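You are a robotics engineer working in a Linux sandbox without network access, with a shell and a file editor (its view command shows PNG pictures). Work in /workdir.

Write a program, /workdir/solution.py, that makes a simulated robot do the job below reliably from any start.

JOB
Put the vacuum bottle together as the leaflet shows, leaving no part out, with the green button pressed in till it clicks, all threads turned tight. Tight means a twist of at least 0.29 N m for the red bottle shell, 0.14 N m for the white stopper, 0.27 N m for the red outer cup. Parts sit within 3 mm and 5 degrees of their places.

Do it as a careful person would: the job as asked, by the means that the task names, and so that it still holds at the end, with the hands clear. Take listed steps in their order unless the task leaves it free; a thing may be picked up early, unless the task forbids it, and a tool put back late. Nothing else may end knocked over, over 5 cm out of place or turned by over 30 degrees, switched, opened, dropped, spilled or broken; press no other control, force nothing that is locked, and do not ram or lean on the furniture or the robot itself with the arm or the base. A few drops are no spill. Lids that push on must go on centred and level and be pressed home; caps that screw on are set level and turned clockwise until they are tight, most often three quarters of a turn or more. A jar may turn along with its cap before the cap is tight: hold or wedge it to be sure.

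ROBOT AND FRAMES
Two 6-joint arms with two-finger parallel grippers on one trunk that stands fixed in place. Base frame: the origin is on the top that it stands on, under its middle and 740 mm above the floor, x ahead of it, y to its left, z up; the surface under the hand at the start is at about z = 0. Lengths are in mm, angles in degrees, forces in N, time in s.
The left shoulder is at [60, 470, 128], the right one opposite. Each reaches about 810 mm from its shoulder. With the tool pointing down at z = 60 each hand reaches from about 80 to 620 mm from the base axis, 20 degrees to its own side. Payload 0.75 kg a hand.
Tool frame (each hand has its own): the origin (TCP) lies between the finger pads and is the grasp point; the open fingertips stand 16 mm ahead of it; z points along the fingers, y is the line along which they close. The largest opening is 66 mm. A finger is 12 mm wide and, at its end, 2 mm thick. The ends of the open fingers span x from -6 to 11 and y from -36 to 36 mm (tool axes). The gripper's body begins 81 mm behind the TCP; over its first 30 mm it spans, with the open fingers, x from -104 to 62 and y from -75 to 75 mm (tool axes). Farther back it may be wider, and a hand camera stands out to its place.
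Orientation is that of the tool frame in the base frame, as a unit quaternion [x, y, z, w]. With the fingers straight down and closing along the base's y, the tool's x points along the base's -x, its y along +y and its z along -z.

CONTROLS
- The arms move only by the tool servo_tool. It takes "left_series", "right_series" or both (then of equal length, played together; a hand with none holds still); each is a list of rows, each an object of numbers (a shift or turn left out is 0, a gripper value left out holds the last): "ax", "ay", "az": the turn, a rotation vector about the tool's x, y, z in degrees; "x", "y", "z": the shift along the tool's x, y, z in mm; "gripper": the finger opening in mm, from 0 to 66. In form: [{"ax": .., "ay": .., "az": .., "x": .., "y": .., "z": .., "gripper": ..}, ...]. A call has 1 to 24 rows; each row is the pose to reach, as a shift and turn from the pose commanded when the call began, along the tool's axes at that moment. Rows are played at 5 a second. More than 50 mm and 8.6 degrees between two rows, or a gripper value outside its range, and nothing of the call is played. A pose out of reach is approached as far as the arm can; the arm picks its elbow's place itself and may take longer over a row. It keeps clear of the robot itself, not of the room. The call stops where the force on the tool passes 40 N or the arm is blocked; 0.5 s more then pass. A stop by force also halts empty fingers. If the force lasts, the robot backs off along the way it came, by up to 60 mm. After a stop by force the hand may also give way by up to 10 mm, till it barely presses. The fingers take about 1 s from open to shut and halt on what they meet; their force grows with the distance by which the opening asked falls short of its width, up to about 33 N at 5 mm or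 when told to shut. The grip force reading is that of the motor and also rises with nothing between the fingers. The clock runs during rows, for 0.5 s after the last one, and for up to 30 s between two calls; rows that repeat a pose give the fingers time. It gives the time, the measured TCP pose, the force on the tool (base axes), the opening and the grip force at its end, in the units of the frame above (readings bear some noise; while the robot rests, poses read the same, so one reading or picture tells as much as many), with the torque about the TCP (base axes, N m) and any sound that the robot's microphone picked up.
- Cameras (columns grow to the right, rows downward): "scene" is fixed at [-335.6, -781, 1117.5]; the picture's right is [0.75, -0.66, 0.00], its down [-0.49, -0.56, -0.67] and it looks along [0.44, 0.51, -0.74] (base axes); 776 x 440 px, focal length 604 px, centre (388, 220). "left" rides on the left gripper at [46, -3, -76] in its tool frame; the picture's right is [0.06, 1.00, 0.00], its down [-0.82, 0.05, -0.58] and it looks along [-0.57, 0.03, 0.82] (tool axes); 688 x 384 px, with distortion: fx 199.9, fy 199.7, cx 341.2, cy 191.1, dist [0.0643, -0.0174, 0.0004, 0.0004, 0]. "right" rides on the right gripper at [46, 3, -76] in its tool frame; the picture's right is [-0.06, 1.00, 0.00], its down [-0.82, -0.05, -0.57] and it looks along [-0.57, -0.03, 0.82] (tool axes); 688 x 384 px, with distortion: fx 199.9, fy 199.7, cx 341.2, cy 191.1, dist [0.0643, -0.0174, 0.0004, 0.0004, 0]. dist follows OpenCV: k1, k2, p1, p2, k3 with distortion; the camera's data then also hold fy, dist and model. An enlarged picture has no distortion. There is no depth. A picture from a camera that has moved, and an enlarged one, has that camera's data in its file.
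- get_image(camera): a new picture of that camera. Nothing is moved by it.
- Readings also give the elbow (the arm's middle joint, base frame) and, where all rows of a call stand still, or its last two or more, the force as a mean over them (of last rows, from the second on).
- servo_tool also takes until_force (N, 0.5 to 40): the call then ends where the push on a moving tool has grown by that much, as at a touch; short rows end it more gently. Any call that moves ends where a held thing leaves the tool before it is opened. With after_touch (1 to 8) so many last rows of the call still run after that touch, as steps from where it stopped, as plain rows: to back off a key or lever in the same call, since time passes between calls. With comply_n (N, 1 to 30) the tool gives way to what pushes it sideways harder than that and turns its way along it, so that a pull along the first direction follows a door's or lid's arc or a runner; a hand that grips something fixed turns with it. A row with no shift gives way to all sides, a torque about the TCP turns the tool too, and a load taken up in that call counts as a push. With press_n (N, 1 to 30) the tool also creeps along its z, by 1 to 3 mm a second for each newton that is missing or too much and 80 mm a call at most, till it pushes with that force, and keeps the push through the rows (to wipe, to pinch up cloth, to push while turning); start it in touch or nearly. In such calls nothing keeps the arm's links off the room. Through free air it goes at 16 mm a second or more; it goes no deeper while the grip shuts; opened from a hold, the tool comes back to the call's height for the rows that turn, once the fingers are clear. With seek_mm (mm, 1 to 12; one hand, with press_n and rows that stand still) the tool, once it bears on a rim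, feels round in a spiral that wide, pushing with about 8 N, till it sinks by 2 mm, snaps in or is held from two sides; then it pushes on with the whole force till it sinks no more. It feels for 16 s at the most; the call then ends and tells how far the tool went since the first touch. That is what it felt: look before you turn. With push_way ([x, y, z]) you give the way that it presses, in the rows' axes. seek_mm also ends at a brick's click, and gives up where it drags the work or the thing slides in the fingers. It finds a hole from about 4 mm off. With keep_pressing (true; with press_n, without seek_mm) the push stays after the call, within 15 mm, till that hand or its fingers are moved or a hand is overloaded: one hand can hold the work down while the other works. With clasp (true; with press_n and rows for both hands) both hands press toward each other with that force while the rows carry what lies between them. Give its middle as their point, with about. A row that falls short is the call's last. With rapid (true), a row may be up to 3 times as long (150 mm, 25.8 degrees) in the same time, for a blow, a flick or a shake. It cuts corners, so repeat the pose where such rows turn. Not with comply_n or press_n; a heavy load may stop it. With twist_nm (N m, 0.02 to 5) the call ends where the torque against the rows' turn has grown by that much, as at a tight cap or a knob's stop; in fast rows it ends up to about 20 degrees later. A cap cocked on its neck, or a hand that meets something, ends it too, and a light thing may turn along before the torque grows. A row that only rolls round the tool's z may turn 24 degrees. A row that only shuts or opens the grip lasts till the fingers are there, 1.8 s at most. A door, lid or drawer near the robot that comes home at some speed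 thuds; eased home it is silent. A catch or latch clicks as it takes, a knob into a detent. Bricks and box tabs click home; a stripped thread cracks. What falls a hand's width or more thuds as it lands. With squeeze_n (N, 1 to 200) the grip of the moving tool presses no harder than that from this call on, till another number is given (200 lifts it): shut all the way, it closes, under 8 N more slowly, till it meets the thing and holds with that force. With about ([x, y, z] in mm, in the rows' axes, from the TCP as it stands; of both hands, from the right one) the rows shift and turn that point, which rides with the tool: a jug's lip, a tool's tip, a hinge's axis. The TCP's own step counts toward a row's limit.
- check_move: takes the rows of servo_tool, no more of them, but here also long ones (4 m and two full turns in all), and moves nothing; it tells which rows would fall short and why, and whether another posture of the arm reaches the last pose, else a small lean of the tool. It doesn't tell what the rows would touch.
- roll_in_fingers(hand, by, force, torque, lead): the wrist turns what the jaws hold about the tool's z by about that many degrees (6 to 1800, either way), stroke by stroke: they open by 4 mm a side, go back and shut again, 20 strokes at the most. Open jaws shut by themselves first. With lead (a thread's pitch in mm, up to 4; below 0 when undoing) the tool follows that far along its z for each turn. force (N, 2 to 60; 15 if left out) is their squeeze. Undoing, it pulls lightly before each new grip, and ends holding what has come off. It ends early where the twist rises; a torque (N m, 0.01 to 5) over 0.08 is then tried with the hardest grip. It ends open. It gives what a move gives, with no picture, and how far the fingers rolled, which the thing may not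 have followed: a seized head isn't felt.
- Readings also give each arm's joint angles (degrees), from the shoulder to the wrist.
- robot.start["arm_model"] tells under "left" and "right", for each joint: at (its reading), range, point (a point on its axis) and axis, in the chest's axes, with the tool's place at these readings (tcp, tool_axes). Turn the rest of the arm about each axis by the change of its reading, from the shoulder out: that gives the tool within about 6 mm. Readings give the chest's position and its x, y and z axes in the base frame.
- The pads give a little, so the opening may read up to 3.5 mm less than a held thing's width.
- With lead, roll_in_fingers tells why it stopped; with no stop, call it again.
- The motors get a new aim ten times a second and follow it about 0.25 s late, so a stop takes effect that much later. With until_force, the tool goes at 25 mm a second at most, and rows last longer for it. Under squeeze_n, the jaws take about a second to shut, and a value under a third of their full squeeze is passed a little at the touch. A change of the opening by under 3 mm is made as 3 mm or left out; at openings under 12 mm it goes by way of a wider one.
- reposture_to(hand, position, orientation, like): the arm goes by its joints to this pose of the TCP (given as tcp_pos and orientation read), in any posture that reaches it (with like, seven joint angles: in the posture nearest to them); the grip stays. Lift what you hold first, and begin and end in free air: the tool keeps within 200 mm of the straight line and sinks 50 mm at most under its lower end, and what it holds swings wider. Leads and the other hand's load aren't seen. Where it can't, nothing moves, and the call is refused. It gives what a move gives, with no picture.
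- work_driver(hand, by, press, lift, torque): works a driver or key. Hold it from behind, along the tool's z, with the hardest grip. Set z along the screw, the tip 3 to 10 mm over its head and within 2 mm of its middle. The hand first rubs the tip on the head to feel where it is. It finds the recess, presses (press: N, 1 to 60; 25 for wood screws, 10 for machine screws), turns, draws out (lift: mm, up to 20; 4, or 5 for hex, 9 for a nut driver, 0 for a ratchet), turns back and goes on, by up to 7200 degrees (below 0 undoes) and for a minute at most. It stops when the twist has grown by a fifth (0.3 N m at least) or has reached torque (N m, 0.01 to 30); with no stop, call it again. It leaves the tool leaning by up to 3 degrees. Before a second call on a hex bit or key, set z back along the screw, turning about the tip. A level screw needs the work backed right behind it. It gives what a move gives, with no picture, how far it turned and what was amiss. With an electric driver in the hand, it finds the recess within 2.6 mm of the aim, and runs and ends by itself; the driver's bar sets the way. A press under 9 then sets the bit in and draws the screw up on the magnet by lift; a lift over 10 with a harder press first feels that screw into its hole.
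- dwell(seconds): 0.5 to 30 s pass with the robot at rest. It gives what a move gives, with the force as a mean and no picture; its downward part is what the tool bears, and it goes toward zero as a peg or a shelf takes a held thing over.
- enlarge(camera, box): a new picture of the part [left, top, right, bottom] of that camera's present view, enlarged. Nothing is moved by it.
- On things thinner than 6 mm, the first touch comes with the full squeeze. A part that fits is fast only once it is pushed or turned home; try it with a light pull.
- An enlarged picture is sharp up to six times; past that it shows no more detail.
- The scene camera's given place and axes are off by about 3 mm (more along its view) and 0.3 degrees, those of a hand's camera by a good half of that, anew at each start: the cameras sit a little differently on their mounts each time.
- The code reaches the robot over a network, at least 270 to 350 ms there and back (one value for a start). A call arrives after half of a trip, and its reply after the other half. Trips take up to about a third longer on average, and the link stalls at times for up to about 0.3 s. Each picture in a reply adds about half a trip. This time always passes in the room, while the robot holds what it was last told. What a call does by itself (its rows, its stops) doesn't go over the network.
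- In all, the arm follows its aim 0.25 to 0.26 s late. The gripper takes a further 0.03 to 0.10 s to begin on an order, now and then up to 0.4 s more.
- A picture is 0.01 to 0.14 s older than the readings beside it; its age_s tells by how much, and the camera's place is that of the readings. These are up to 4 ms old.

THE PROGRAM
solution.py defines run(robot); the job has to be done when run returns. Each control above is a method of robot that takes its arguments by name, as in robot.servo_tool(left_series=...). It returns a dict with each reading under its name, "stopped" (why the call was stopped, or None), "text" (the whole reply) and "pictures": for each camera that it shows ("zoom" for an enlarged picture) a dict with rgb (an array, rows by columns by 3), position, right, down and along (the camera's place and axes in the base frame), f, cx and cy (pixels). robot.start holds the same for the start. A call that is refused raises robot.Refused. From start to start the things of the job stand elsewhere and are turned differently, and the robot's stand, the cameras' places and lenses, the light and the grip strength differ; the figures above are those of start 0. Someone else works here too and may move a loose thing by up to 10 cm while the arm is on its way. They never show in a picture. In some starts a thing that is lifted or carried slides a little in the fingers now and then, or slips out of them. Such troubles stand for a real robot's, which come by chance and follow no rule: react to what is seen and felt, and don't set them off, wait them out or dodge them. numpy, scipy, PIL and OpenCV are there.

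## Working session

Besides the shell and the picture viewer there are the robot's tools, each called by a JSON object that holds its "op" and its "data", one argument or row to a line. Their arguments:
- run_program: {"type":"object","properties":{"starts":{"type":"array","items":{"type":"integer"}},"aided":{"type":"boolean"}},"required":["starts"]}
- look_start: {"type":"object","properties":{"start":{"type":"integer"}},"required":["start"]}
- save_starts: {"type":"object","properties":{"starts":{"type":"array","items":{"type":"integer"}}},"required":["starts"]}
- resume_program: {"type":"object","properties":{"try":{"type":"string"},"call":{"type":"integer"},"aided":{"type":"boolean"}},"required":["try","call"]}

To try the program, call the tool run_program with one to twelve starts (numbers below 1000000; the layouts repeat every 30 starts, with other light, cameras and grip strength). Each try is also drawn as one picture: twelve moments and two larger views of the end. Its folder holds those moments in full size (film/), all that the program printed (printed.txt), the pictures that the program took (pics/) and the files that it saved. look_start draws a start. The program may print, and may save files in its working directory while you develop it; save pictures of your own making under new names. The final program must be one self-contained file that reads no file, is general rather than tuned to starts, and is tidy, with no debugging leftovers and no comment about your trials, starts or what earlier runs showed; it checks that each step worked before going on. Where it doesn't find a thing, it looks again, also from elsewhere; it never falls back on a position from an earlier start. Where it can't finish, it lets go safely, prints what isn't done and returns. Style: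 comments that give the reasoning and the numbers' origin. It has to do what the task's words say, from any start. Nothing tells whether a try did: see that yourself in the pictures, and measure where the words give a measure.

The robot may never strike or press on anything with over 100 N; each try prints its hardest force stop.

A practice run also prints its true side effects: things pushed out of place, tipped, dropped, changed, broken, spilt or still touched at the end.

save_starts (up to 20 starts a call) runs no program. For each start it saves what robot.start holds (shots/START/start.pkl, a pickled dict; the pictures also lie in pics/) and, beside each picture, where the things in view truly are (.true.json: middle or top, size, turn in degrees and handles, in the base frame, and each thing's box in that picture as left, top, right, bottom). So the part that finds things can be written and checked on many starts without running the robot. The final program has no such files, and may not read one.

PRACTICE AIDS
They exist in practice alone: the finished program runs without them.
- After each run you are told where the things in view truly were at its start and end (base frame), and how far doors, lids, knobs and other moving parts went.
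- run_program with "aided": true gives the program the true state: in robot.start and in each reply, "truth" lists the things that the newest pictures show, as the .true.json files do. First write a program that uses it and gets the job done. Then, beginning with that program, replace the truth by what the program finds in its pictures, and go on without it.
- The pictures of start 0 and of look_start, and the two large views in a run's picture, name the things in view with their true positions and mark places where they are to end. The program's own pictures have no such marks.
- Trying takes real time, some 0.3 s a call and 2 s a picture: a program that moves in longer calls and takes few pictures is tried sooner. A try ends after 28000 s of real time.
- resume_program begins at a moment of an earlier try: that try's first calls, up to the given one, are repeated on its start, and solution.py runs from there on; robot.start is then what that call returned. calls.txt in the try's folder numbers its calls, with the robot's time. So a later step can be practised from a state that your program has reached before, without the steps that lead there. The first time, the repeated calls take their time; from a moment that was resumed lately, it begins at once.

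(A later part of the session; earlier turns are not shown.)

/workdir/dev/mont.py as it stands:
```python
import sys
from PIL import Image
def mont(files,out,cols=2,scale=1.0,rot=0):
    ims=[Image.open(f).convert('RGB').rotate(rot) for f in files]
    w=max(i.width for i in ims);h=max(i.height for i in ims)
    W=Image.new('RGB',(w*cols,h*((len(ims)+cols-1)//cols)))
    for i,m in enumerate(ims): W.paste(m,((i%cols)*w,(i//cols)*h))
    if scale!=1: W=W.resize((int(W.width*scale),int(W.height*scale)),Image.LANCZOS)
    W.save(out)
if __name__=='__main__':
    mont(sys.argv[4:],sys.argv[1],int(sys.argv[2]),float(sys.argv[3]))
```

{"op": "run_program", "data": {
  "starts": [78,1076,1044,1000,1058,1022,1013,1077,1079,1045,1018,1007],
  "aided": true
}}

```text
start 78: the program ran to its end; ended at 704 s after 400 calls; force stops 0; side effects: none; picture: runs/043_start78/film.png
truly, at the start (base frame, mm): orange cushion middle [154.0, -42.0, 16.0], turned 165.0 degrees; bottle liner middle [318.0, -160.0, 81.0], turned -90.0 degrees; white gasket middle [208.0, -405.0, 14.0], turned -44.0 degrees; grey bumper ring middle [464.0, -211.0, 23.0], turned 153.0 degrees; yellow carrying ring middle [389.0, 372.0, 12.0], turned -49.0 degrees; tea strainer middle [480.0, 1.0, 30.0], turned 102.0 degrees; cream inner cup middle [416.0, 116.0, 30.0], turned 65.0 degrees; red bottle shell middle [295.0, 142.0, 51.0], turned -119.0 degrees; white stopper middle [235.0, 362.0, 23.0], turned -27.0 degrees; green pouring button middle [304.0, -415.0, 15.0], turned -65.0 degrees; red outer cup middle [445.0, -363.0, 41.0], turned -45.0 degrees; bottle foot middle [308.0, 10.0, 18.0], turned -90.0 degrees; bottle work board middle [363.0, 10.0, 10.0], turned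 -90.0 degrees; leaflet middle [662.0, -5.0, 133.0], turned -90.0 degrees
truly, at the end (base frame, mm): orange cushion middle [305.0, 9.0, 28.0], turned 103.0 degrees; bottle liner middle [305.0, 9.0, 98.0], turned 117.0 degrees; white gasket middle [305.0, 8.0, 155.0], turned -179.0 degrees; grey bumper ring middle [464.0, -211.0, 23.0], turned 153.0 degrees; yellow carrying ring middle [389.0, 372.0, 12.0], turned -49.0 degrees; tea strainer middle [480.0, 1.0, 30.0], turned 102.0 degrees; cream inner cup middle [420.0, 113.0, 30.0], turned 63.0 degrees; red bottle shell middle [319.0, 107.0, 51.0], turned -43.0 degrees; white stopper middle [235.0, 362.0, 23.0], turned -27.0 degrees; red outer cup middle [445.0, -363.0, 41.0], turned -45.0 degrees; yellow teacloth middle [307.0, -554.0, 26.0], its own corners [[310.0, -523.0, 1.0], [400.0, -596.0, 1.0], [336.0, -497.0, 1.0], [192.0, -566.0, 1.0]], 17% lying open
liner: drop
liner: it is not seen on the bottle
gasket: it is not home
shell: it slipped out of the fingers
shell: no hand can get at it
shell: no hand can get at it
shell: no hand can get at it
shell: no hand can get at it
shell: no hand can get at it
shell: no hand can get at it
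shell: no hand can get at it
shell: no hand can get at it
shell: no hand can get at it
Not done: shell, bumper, ring, strainer, stopper, button, inner cup, outer cup

start 1076: the program ran to its end; ended at 1346 s after 849 calls; force stops 0; side effects: none; picture: runs/043_start1076/film.png
truly, at the start (base frame, mm): orange cushion middle [255.0, 79.0, 20.0], turned -93.0 degrees; bottle liner middle [318.0, -210.0, 81.0], turned -90.0 degrees; white gasket middle [219.0, -344.0, 14.0], turned -90.0 degrees; grey bumper ring middle [418.0, -330.0, 23.0], turned -90.0 degrees; yellow carrying ring middle [339.0, 338.0, 12.0], turned -35.0 degrees; tea strainer middle [390.0, -235.0, 30.0], turned -105.0 degrees; cream inner cup middle [462.0, -57.0, 30.0], turned 107.0 degrees; red bottle shell middle [399.0, 109.0, 51.0], turned -44.0 degrees; white stopper middle [171.0, 269.0, 21.0], turned -107.0 degrees; green pouring button middle [289.0, -463.0, 15.0], turned -49.0 degrees; red outer cup middle [430.0, -433.0, 41.0], turned 151.0 degrees; bottle foot middle [308.0, -40.0, 18.0], turned -90.0 degrees; bottle work board middle [363.0, -40.0, 10.0], turned -90.0 degrees; leaflet middle [656.0, -40.0, 133.0], turned -90.0 degrees
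truly, at the end (base frame, mm): orange cushion middle [304.0, -41.0, 28.0], turned -77.0 degrees; bottle liner middle [354.0, 34.0, 46.0], turned -13.0 degrees; white gasket middle [382.0, 82.0, 34.0], turned 84.0 degrees; grey bumper ring middle [418.0, -330.0, 23.0], turned -90.0 degrees; yellow carrying ring middle [339.0, 338.0, 12.0], turned -35.0 degrees; tea strainer middle [390.0, -235.0, 30.0], turned -105.0 degrees; cream inner cup middle [486.0, -68.0, 30.0], turned 121.0 degrees; red bottle shell middle [354.0, -101.0, 51.0], turned 148.0 degrees; white stopper middle [171.0, 269.0, 21.0], turned -107.0 degrees; green pouring button middle [289.0, -463.0, 15.0], turned -49.0 degrees; red outer cup middle [430.0, -433.0, 41.0], turned 151.0 degrees; yellow teacloth middle [307.0, -604.0, 26.0], its own corners [[310.0, -573.0, 1.0], [400.0, -646.0, 1.0], [336.0, -547.0, 1.0], [192.0, -616.0, 1.0]], 17% lying open
cushion: drop
gasket: drop
gasket: the arm was stopped on its way
shell: it is not seen on the bottle
shell: the fingers did not get round it
gasket: it was not found
gasket: it was not found
gasket: it was not found
gasket: it was not found
gasket: it was not found
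gasket: it was not found
gasket: it was not found
Not done: gasket, shell, bumper, ring, strainer, stopper, button, inner cup, outer cup

start 1044: the program ran to its end; ended at 1734 s after 985 calls; force stops 0; side effects: none; picture: runs/043_start1044/film.png
truly, at the start (base frame, mm): orange cushion middle [197.0, 159.0, 20.0], turned -96.0 degrees; bottle liner middle [383.0, -101.0, 81.0], turned 32.0 degrees; white gasket middle [225.0, -378.0, 14.0], turned -87.0 degrees; grey bumper ring middle [345.0, -239.0, 23.0], turned -88.0 degrees; yellow carrying ring middle [511.0, 282.0, 12.0], turned -177.0 degrees; tea strainer middle [471.0, -181.0, 30.0], turned 94.0 degrees; cream inner cup middle [429.0, 29.0, 30.0], turned -114.0 degrees; red bottle shell middle [363.0, 139.0, 51.0], turned 178.0 degrees; white stopper middle [57.0, 274.0, 15.0], turned -108.0 degrees; green pouring button middle [288.0, -438.0, 15.0], turned -176.0 degrees; red outer cup middle [394.0, -395.0, 41.0], turned -63.0 degrees; bottle foot middle [308.0, 10.0, 18.0], turned -90.0 degrees; bottle work board middle [363.0, 10.0, 10.0], turned -90.0 degrees; leaflet middle [659.0, 1.0, 133.0], turned -89.0 degrees
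truly, at the end (base frame, mm): orange cushion middle [304.0, 16.0, 28.0], turned -76.0 degrees; bottle liner middle [304.0, 16.0, 98.0], turned -35.0 degrees; grey bumper ring middle [303.0, 15.0, 31.0], turned -52.0 degrees; yellow carrying ring middle [299.0, 1.0, 155.0], turned -104.0 degrees; cream inner cup middle [303.0, 17.0, 198.0], turned -70.0 degrees; red bottle shell middle [303.0, 16.0, 102.0], turned 15.0 degrees; red outer cup middle [303.0, 16.0, 191.0], turned -12.0 degrees; yellow teacloth middle [307.0, -554.0, 26.0], its own corners [[310.0, -523.0, 1.0], [400.0, -596.0, 1.0], [336.0, -497.0, 1.0], [192.0, -566.0, 1.0]], 17% lying open
cushion: drop
liner: drop
strainer: drop
strainer: the arm was stopped on its way
stopper: drop
button: drop
outer cup: drop
The bottle is put together.

start 1000: the program ran to its end; ended at 2033 s after 1166 calls; force stops 0; side effects: none; picture: runs/043_start1000/film.png
truly, at the start (base frame, mm): orange cushion middle [187.0, -32.0, 20.0], turned -131.0 degrees; bottle liner middle [475.0, -84.0, 81.0], turned -31.0 degrees; white gasket middle [216.0, -468.0, 14.0], turned 30.0 degrees; grey bumper ring middle [442.0, -309.0, 23.0], turned -166.0 degrees; yellow carrying ring middle [462.0, 285.0, 12.0], turned -125.0 degrees; tea strainer middle [412.0, 9.0, 30.0], turned -66.0 degrees; cream inner cup middle [391.0, 116.0, 30.0], turned 5.0 degrees; red bottle shell middle [476.0, 160.0, 51.0], turned -109.0 degrees; white stopper middle [239.0, 261.0, 23.0], turned 8.0 degrees; green pouring button middle [290.0, -511.0, 9.0], turned -11.0 degrees; red outer cup middle [388.0, -459.0, 41.0], turned 53.0 degrees; bottle foot middle [308.0, -40.0, 18.0], turned -90.0 degrees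; bottle work board middle [363.0, -40.0, 10.0], turned -90.0 degrees; leaflet middle [656.0, -40.0, 133.0], turned -90.0 degrees
truly, at the end (base frame, mm): bottle liner middle [301.0, -46.0, 98.0], turned 152.0 degrees; grey bumper ring middle [301.0, -47.0, 31.0], turned -115.0 degrees; yellow carrying ring middle [296.0, -60.0, 155.0], turned -116.0 degrees; tea strainer middle [302.0, -47.0, 176.0], turned -19.0 degrees; cream inner cup middle [302.0, -47.0, 198.0], turned -2.0 degrees; red bottle shell middle [302.0, -47.0, 102.0], turned 45.0 degrees; white stopper middle [302.0, -47.0, 192.0], turned 22.0 degrees; red outer cup middle [302.0, -47.0, 192.0], turned 97.0 degrees; yellow teacloth middle [307.0, -604.0, 25.0], its own corners [[310.0, -573.0, 1.0], [400.0, -646.0, 1.0], [336.0, -547.0, 1.0], [192.0, -617.0, 1.0]], 17% lying open
liner: drop
gasket: drop
bumper: drop
strainer: drop
strainer: the arm was stopped on its way
stopper: drop
inner cup: drop
inner cup: it is no longer where it was
outer cup: drop
The bottle is put together.

start 1058: the program ran to its end; ended at 2129 s after 1239 calls; force stops 0; side effects: none; picture: runs/043_start1058/film.png
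truly, at the start (base frame, mm): orange cushion middle [196.0, 136.0, 20.0], turned -154.0 degrees; bottle liner middle [330.0, -141.0, 81.0], turned 7.0 degrees; white gasket middle [225.0, -344.0, 14.0], turned 158.0 degrees; grey bumper ring middle [440.0, -268.0, 23.0], turned -177.0 degrees; yellow carrying ring middle [502.0, 276.0, 12.0], turned -110.0 degrees; tea strainer middle [511.0, -49.0, 30.0], turned -69.0 degrees; cream inner cup middle [443.0, -75.0, 30.0], turned 84.0 degrees; red bottle shell middle [365.0, 155.0, 51.0], turned 129.0 degrees; white stopper middle [226.0, 225.0, 23.0], turned -153.0 degrees; green pouring button middle [303.0, -488.0, 15.0], turned -120.0 degrees; red outer cup middle [558.0, -310.0, 39.0], turned 48.0 degrees; bottle foot middle [308.0, -40.0, 18.0], turned -90.0 degrees; bottle work board middle [363.0, -40.0, 10.0], turned -90.0 degrees; leaflet middle [656.0, -40.0, 133.0], turned -90.0 degrees
truly, at the end (base frame, mm): bottle liner middle [309.0, -38.0, 98.0], turned 11.0 degrees; grey bumper ring middle [310.0, -39.0, 31.0], turned -105.0 degrees; yellow carrying ring middle [308.0, -53.0, 155.0], turned -95.0 degrees; cream inner cup middle [309.0, -38.0, 198.0], turned 35.0 degrees; red bottle shell middle [309.0, -38.0, 102.0], turned 93.0 degrees; white stopper middle [309.0, -38.0, 192.0], turned -138.0 degrees; red outer cup middle [610.0, -316.0, 30.0], turned 88.0 degrees; yellow teacloth middle [307.0, -604.0, 26.0], its own corners [[310.0, -573.0, 1.0], [400.0, -646.0, 1.0], [336.0, -547.0, 1.0], [192.0, -616.0, 1.0]], 17% lying open
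cushion: drop
cushion: it does not go down to its seat
liner: drop
ring: it slipped out of the fingers
strainer: drop
stopper: drop
outer cup: drop
outer cup: it was not found
outer cup: it was not found
outer cup: it was not found
outer cup: it was not found
outer cup: it was not found
outer cup: it was not found
outer cup: it was not found
outer cup: it was not found
outer cup: it was not found
Not done: outer cup

start 1022: the program ran to its end; ended at 1742 s after 920 calls; force stops 0; side effects: none; picture: runs/043_start1022/film.png
truly, at the start (base frame, mm): orange cushion middle [197.0, -28.0, 20.0], turned 151.0 degrees; bottle liner middle [389.0, -218.0, 81.0], turned 34.0 degrees; white gasket middle [210.0, -384.0, 14.0], turned 144.0 degrees; grey bumper ring middle [418.0, -330.0, 23.0], turned -90.0 degrees; yellow carrying ring middle [498.0, 249.0, 12.0], turned 65.0 degrees; tea strainer middle [431.0, 110.0, 30.0], turned -169.0 degrees; cream inner cup middle [479.0, -49.0, 30.0], turned 119.0 degrees; red bottle shell middle [321.0, 160.0, 51.0], turned -140.0 degrees; white stopper middle [119.0, 291.0, 15.0], turned -171.0 degrees; green pouring button middle [275.0, -404.0, 15.0], turned -95.0 degrees; red outer cup middle [478.0, -425.0, 41.0], turned -90.0 degrees; bottle foot middle [308.0, -40.0, 18.0], turned -90.0 degrees; bottle work board middle [363.0, -40.0, 10.0], turned -90.0 degrees; leaflet middle [656.0, -40.0, 133.0], turned -90.0 degrees
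truly, at the end (base frame, mm): orange cushion middle [307.0, -39.0, 28.0], turned -163.0 degrees; bottle liner middle [307.0, -39.0, 98.0], turned 63.0 degrees; grey bumper ring middle [306.0, -40.0, 31.0], turned -26.0 degrees; yellow carrying ring middle [304.0, -54.0, 155.0], turned -102.0 degrees; tea strainer middle [307.0, -38.0, 176.0], turned 162.0 degrees; red bottle shell middle [306.0, -39.0, 102.0], turned 114.0 degrees; red outer cup middle [306.0, -39.0, 192.0], turned -102.0 degrees
ring: it slipped out of the fingers
stopper: drop
outer cup: drop
The bottle is put together.

start 1013: the program ran to its end; ended at 1908 s after 1014 calls; force stops 0; side effects: none; picture: runs/043_start1013/film.png
truly, at the start (base frame, mm): orange cushion middle [159.0, 119.0, 17.0], turned -103.0 degrees; bottle liner middle [318.0, -210.0, 81.0], turned -90.0 degrees; white gasket middle [212.0, -413.0, 14.0], turned 119.0 degrees; grey bumper ring middle [472.0, -317.0, 23.0], turned 123.0 degrees; yellow carrying ring middle [360.0, 357.0, 12.0], turned 30.0 degrees; tea strainer middle [485.0, -57.0, 30.0], turned 109.0 degrees; cream inner cup middle [483.0, 133.0, 30.0], turned 159.0 degrees; red bottle shell middle [375.0, 135.0, 51.0], turned -26.0 degrees; white stopper middle [113.0, 252.0, 15.0], turned -15.0 degrees; green pouring button middle [279.0, -416.0, 15.0], turned -157.0 degrees; red outer cup middle [422.0, -453.0, 41.0], turned -62.0 degrees; bottle foot middle [308.0, -40.0, 18.0], turned -90.0 degrees; bottle work board middle [363.0, -40.0, 10.0], turned -90.0 degrees; leaflet middle [656.0, -40.0, 133.0], turned -90.0 degrees
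truly, at the end (base frame, mm): orange cushion middle [302.0, -36.0, 28.0], turned -126.0 degrees; bottle liner middle [302.0, -37.0, 98.0], turned -98.0 degrees; grey bumper ring middle [302.0, -37.0, 31.0], turned 179.0 degrees; yellow carrying ring middle [297.0, -52.0, 155.0], turned -107.0 degrees; cream inner cup middle [301.0, -37.0, 198.0], turned 119.0 degrees; red bottle shell middle [302.0, -37.0, 102.0], turned 11.0 degrees; red outer cup middle [302.0, -37.0, 191.0], turned -20.0 degrees
cushion: drop
bumper: drop
strainer: drop
inner cup: drop
outer cup: drop
The bottle is put together.

start 1077: the program ran to its end; ended at 1627 s after 993 calls; force stops 0; side effects: none; picture: runs/043_start1077/film.png
truly, at the start (base frame, mm): orange cushion middle [293.0, 218.0, 20.0], turned -168.0 degrees; bottle liner middle [318.0, -110.0, 81.0], turned -90.0 degrees; white gasket middle [205.0, -364.0, 14.0], turned -80.0 degrees; grey bumper ring middle [477.0, -168.0, 23.0], turned 3.0 degrees; yellow carrying ring middle [400.0, 423.0, 12.0], turned -107.0 degrees; tea strainer middle [483.0, 140.0, 30.0], turned -44.0 degrees; cream inner cup middle [506.0, 54.0, 30.0], turned 158.0 degrees; red bottle shell middle [480.0, 242.0, 51.0], turned -64.0 degrees; white stopper middle [90.0, 331.0, 15.0], turned 40.0 degrees; green pouring button middle [278.0, -198.0, 15.0], turned 92.0 degrees; red outer cup middle [563.0, -355.0, 38.0], turned 177.0 degrees; bottle foot middle [308.0, 60.0, 18.0], turned -90.0 degrees; bottle work board middle [363.0, 60.0, 10.0], turned -90.0 degrees; leaflet middle [656.0, 60.0, 133.0], turned -90.0 degrees
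truly, at the end (base frame, mm): orange cushion middle [311.0, 56.0, 28.0], turned 171.0 degrees; bottle liner middle [311.0, 56.0, 98.0], turned 73.0 degrees; grey bumper ring middle [310.0, 56.0, 31.0], turned 38.0 degrees; yellow carrying ring middle [310.0, 42.0, 155.0], turned -90.0 degrees; tea strainer middle [310.0, 57.0, 176.0], turned -51.0 degrees; cream inner cup middle [310.0, 57.0, 198.0], turned 143.0 degrees; red bottle shell middle [310.0, 56.0, 102.0], turned -8.0 degrees; green pouring button middle [310.0, 56.0, 208.0], turned 74.0 degrees; red outer cup middle [310.0, 56.0, 192.0], turned -159.0 degrees; yellow teacloth middle [307.0, -504.0, 26.0], its own corners [[310.0, -473.0, 1.0], [400.0, -546.0, 1.0], [336.0, -447.0, 1.0], [192.0, -516.0, 1.0]], 17% lying open
cushion: the fingers did not close on it
liner: drop
ring: drop
strainer: drop
stopper: drop
The bottle is put together.

start 1079: the program ran to its end; ended at 1742 s after 940 calls; force stops 0; side effects: none; picture: runs/043_start1079/film.png
truly, at the start (base frame, mm): orange cushion middle [196.0, 132.0, 20.0], turned 97.0 degrees; bottle liner middle [384.0, -129.0, 81.0], turned -17.0 degrees; white gasket middle [211.0, -226.0, 14.0], turned 72.0 degrees; grey bumper ring middle [364.0, -287.0, 23.0], turned -26.0 degrees; yellow carrying ring middle [426.0, 434.0, 12.0], turned 116.0 degrees; tea strainer middle [467.0, -205.0, 30.0], turned 74.0 degrees; cream inner cup middle [427.0, -30.0, 30.0], turned 173.0 degrees; red bottle shell middle [394.0, 127.0, 51.0], turned -21.0 degrees; white stopper middle [203.0, 363.0, 23.0], turned 167.0 degrees; green pouring button middle [289.0, -406.0, 15.0], turned -143.0 degrees; red outer cup middle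 [560.0, -359.0, 38.0], turned 159.0 degrees; bottle foot middle [308.0, 10.0, 18.0], turned -90.0 degrees; bottle work board middle [363.0, 10.0, 10.0], turned -90.0 degrees; leaflet middle [657.0, 84.0, 133.0], turned -90.0 degrees
truly, at the end (base frame, mm): bottle liner middle [309.0, 11.0, 98.0], turned -11.0 degrees; grey bumper ring middle [309.0, 10.0, 31.0], turned -32.0 degrees; yellow carrying ring middle [304.0, -5.0, 155.0], turned -103.0 degrees; tea strainer middle [308.0, 10.0, 176.0], turned 76.0 degrees; cream inner cup middle [308.0, 10.0, 198.0], turned 122.0 degrees; red bottle shell middle [308.0, 10.0, 102.0], turned 30.0 degrees; white stopper middle [308.0, 10.0, 191.0], turned -23.0 degrees; red outer cup middle [308.0, 10.0, 191.0], turned -169.0 degrees; yellow teacloth middle [307.0, -554.0, 26.0], its own corners [[310.0, -523.0, 1.0], [400.0, -596.0, 1.0], [336.0, -497.0, 1.0], [192.0, -566.0, 1.0]], 17% lying open
cushion: drop
button: drop
inner cup: drop
outer cup: drop
The bottle is put together.

start 1045: the program ran to its end; ended at 1726 s after 964 calls; force stops 0; side effects: none; picture: runs/043_start1045/film.png
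truly, at the start (base frame, mm): orange cushion middle [221.0, 133.0, 20.0], turned 147.0 degrees; bottle liner middle [466.0, -214.0, 81.0], turned 73.0 degrees; white gasket middle [221.0, -307.0, 14.0], turned 2.0 degrees; grey bumper ring middle [371.0, -324.0, 23.0], turned 3.0 degrees; yellow carrying ring middle [387.0, 347.0, 12.0], turned 121.0 degrees; tea strainer middle [402.0, -88.0, 30.0], turned 36.0 degrees; cream inner cup middle [442.0, 64.0, 30.0], turned -137.0 degrees; red bottle shell middle [398.0, 160.0, 94.0], turned -90.0 degrees; white stopper middle [77.0, 234.0, 15.0], turned 59.0 degrees; green pouring button middle [294.0, -318.0, 15.0], turned 66.0 degrees; red outer cup middle [513.0, -473.0, 41.0], turned -59.0 degrees; bottle foot middle [308.0, -40.0, 18.0], turned -90.0 degrees; bottle work board middle [363.0, -40.0, 10.0], turned -90.0 degrees; leaflet middle [662.0, -48.0, 133.0], turned -91.0 degrees
truly, at the end (base frame, mm): orange cushion middle [308.0, -40.0, 28.0], turned 129.0 degrees; bottle liner middle [308.0, -39.0, 98.0], turned 2.0 degrees; white gasket middle [307.0, -39.0, 156.0], turned -11.0 degrees; grey bumper ring middle [308.0, -40.0, 31.0], turned 19.0 degrees; yellow carrying ring middle [306.0, -54.0, 155.0], turned -98.0 degrees; tea strainer middle [308.0, -39.0, 176.0], turned -5.0 degrees; cream inner cup middle [307.0, -40.0, 198.0], turned -129.0 degrees; red bottle shell middle [308.0, -40.0, 102.0], turned -126.0 degrees; green pouring button middle [308.0, -40.0, 208.0], turned 10.0 degrees; red outer cup middle [308.0, -40.0, 192.0], turned -23.0 degrees; yellow teacloth middle [307.0, -604.0, 26.0], its own corners [[310.0, -573.0, 1.0], [400.0, -646.0, 1.0], [336.0, -547.0, 1.0], [192.0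, -616.0, 1.0]], 17% lying open
cushion: drop
gasket: drop
stopper: drop
button: drop
inner cup: drop
The bottle is put together.

start 1018: the program ran to its end; ended at 1787 s after 1014 calls; force stops 0; side effects: none; picture: runs/043_start1018/film.png
truly, at the start (base frame, mm): orange cushion middle [194.0, -71.0, 20.0], turned -14.0 degrees; bottle liner middle [318.0, -110.0, 81.0], turned -90.0 degrees; white gasket middle [201.0, -191.0, 14.0], turned 25.0 degrees; grey bumper ring middle [370.0, -265.0, 23.0], turned -120.0 degrees; yellow carrying ring middle [491.0, 410.0, 12.0], turned 123.0 degrees; tea strainer middle [305.0, 230.0, 30.0], turned 74.0 degrees; cream inner cup middle [469.0, 64.0, 30.0], turned -141.0 degrees; red bottle shell middle [422.0, 257.0, 51.0], turned -135.0 degrees; white stopper middle [215.0, 357.0, 23.0], turned 115.0 degrees; green pouring button middle [310.0, -380.0, 15.0], turned 134.0 degrees; red outer cup middle [448.0, -400.0, 39.0], turned -123.0 degrees; bottle foot middle [308.0, 60.0, 18.0], turned -90.0 degrees; bottle work board middle [363.0, 60.0, 10.0], turned -90.0 degrees; leaflet middle [656.0, 60.0, 133.0], turned -90.0 degrees
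truly, at the end (base frame, mm): orange cushion middle [304.0, 63.0, 28.0], turned -35.0 degrees; bottle liner middle [304.0, 62.0, 98.0], turned -112.0 degrees; white gasket middle [304.0, 62.0, 155.0], turned 40.0 degrees; grey bumper ring middle [304.0, 63.0, 31.0], turned -120.0 degrees; yellow carrying ring middle [300.0, 48.0, 155.0], turned -109.0 degrees; tea strainer middle [305.0, 63.0, 176.0], turned 140.0 degrees; cream inner cup middle [304.0, 63.0, 198.0], turned 178.0 degrees; red bottle shell middle [304.0, 63.0, 102.0], turned -58.0 degrees; white stopper middle [304.0, 63.0, 192.0], turned 64.0 degrees; green pouring button middle [304.0, 63.0, 208.0], turned -72.0 degrees; red outer cup middle [304.0, 63.0, 191.0], turned 14.0 degrees; yellow teacloth middle [307.0, -504.0, 26.0], its own corners [[310.0, -473.0, 1.0], [400.0, -546.0, 1.0], [336.0, -447.0, 1.0], [192.0, -516.0, 1.0]], 17% lying open
cushion: drop
shell: the hand was stopped
shell: it slipped out of the fingers
bumper: the arm was stopped on its way
ring: drop
strainer: drop
button: drop
inner cup: drop
The bottle is put together.

start 1007: the program ran to its end; ended at 1814 s after 980 calls; force stops 0; side effects: none; picture: runs/043_start1007/film.png
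truly, at the start (base frame, mm): orange cushion middle [258.0, 71.0, 20.0], turned -111.0 degrees; bottle liner middle [318.0, -210.0, 81.0], turned -90.0 degrees; white gasket middle [81.0, -314.0, 6.0], turned -128.0 degrees; grey bumper ring middle [542.0, -400.0, 23.0], turned -155.0 degrees; yellow carrying ring middle [372.0, 383.0, 12.0], turned 132.0 degrees; tea strainer middle [423.0, -165.0, 30.0], turned -179.0 degrees; cream inner cup middle [490.0, -238.0, 30.0], turned 18.0 degrees; red bottle shell middle [370.0, 127.0, 51.0], turned -170.0 degrees; white stopper middle [165.0, 279.0, 19.0], turned -112.0 degrees; green pouring button middle [301.0, -281.0, 15.0], turned -177.0 degrees; red outer cup middle [411.0, -454.0, 41.0], turned 106.0 degrees; bottle foot middle [308.0, -40.0, 18.0], turned -90.0 degrees; bottle work board middle [363.0, -40.0, 10.0], turned -90.0 degrees; leaflet middle [658.0, -40.0, 133.0], turned -90.0 degrees
truly, at the end (base frame, mm): orange cushion middle [303.0, -44.0, 28.0], turned -114.0 degrees; bottle liner middle [304.0, -45.0, 98.0], turned 52.0 degrees; grey bumper ring middle [304.0, -45.0, 31.0], turned -119.0 degrees; yellow carrying ring middle [305.0, -60.0, 155.0], turned -89.0 degrees; tea strainer middle [304.0, -45.0, 176.0], turned 175.0 degrees; red bottle shell middle [303.0, -45.0, 102.0], turned -91.0 degrees; white stopper middle [303.0, -45.0, 192.0], turned 33.0 degrees; green pouring button middle [303.0, -45.0, 208.0], turned -133.0 degrees; red outer cup middle [303.0, -45.0, 191.0], turned 154.0 degrees; yellow teacloth middle [307.0, -604.0, 26.0], its own corners [[310.0, -573.0, 1.0], [400.0, -646.0, 1.0], [336.0, -547.0, 1.0], [192.0, -616.0, 1.0]], 17% lying open
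liner: drop
stopper: drop
stopper: the arm was stopped on its way
button: drop
inner cup: drop
The bottle is put together.
```

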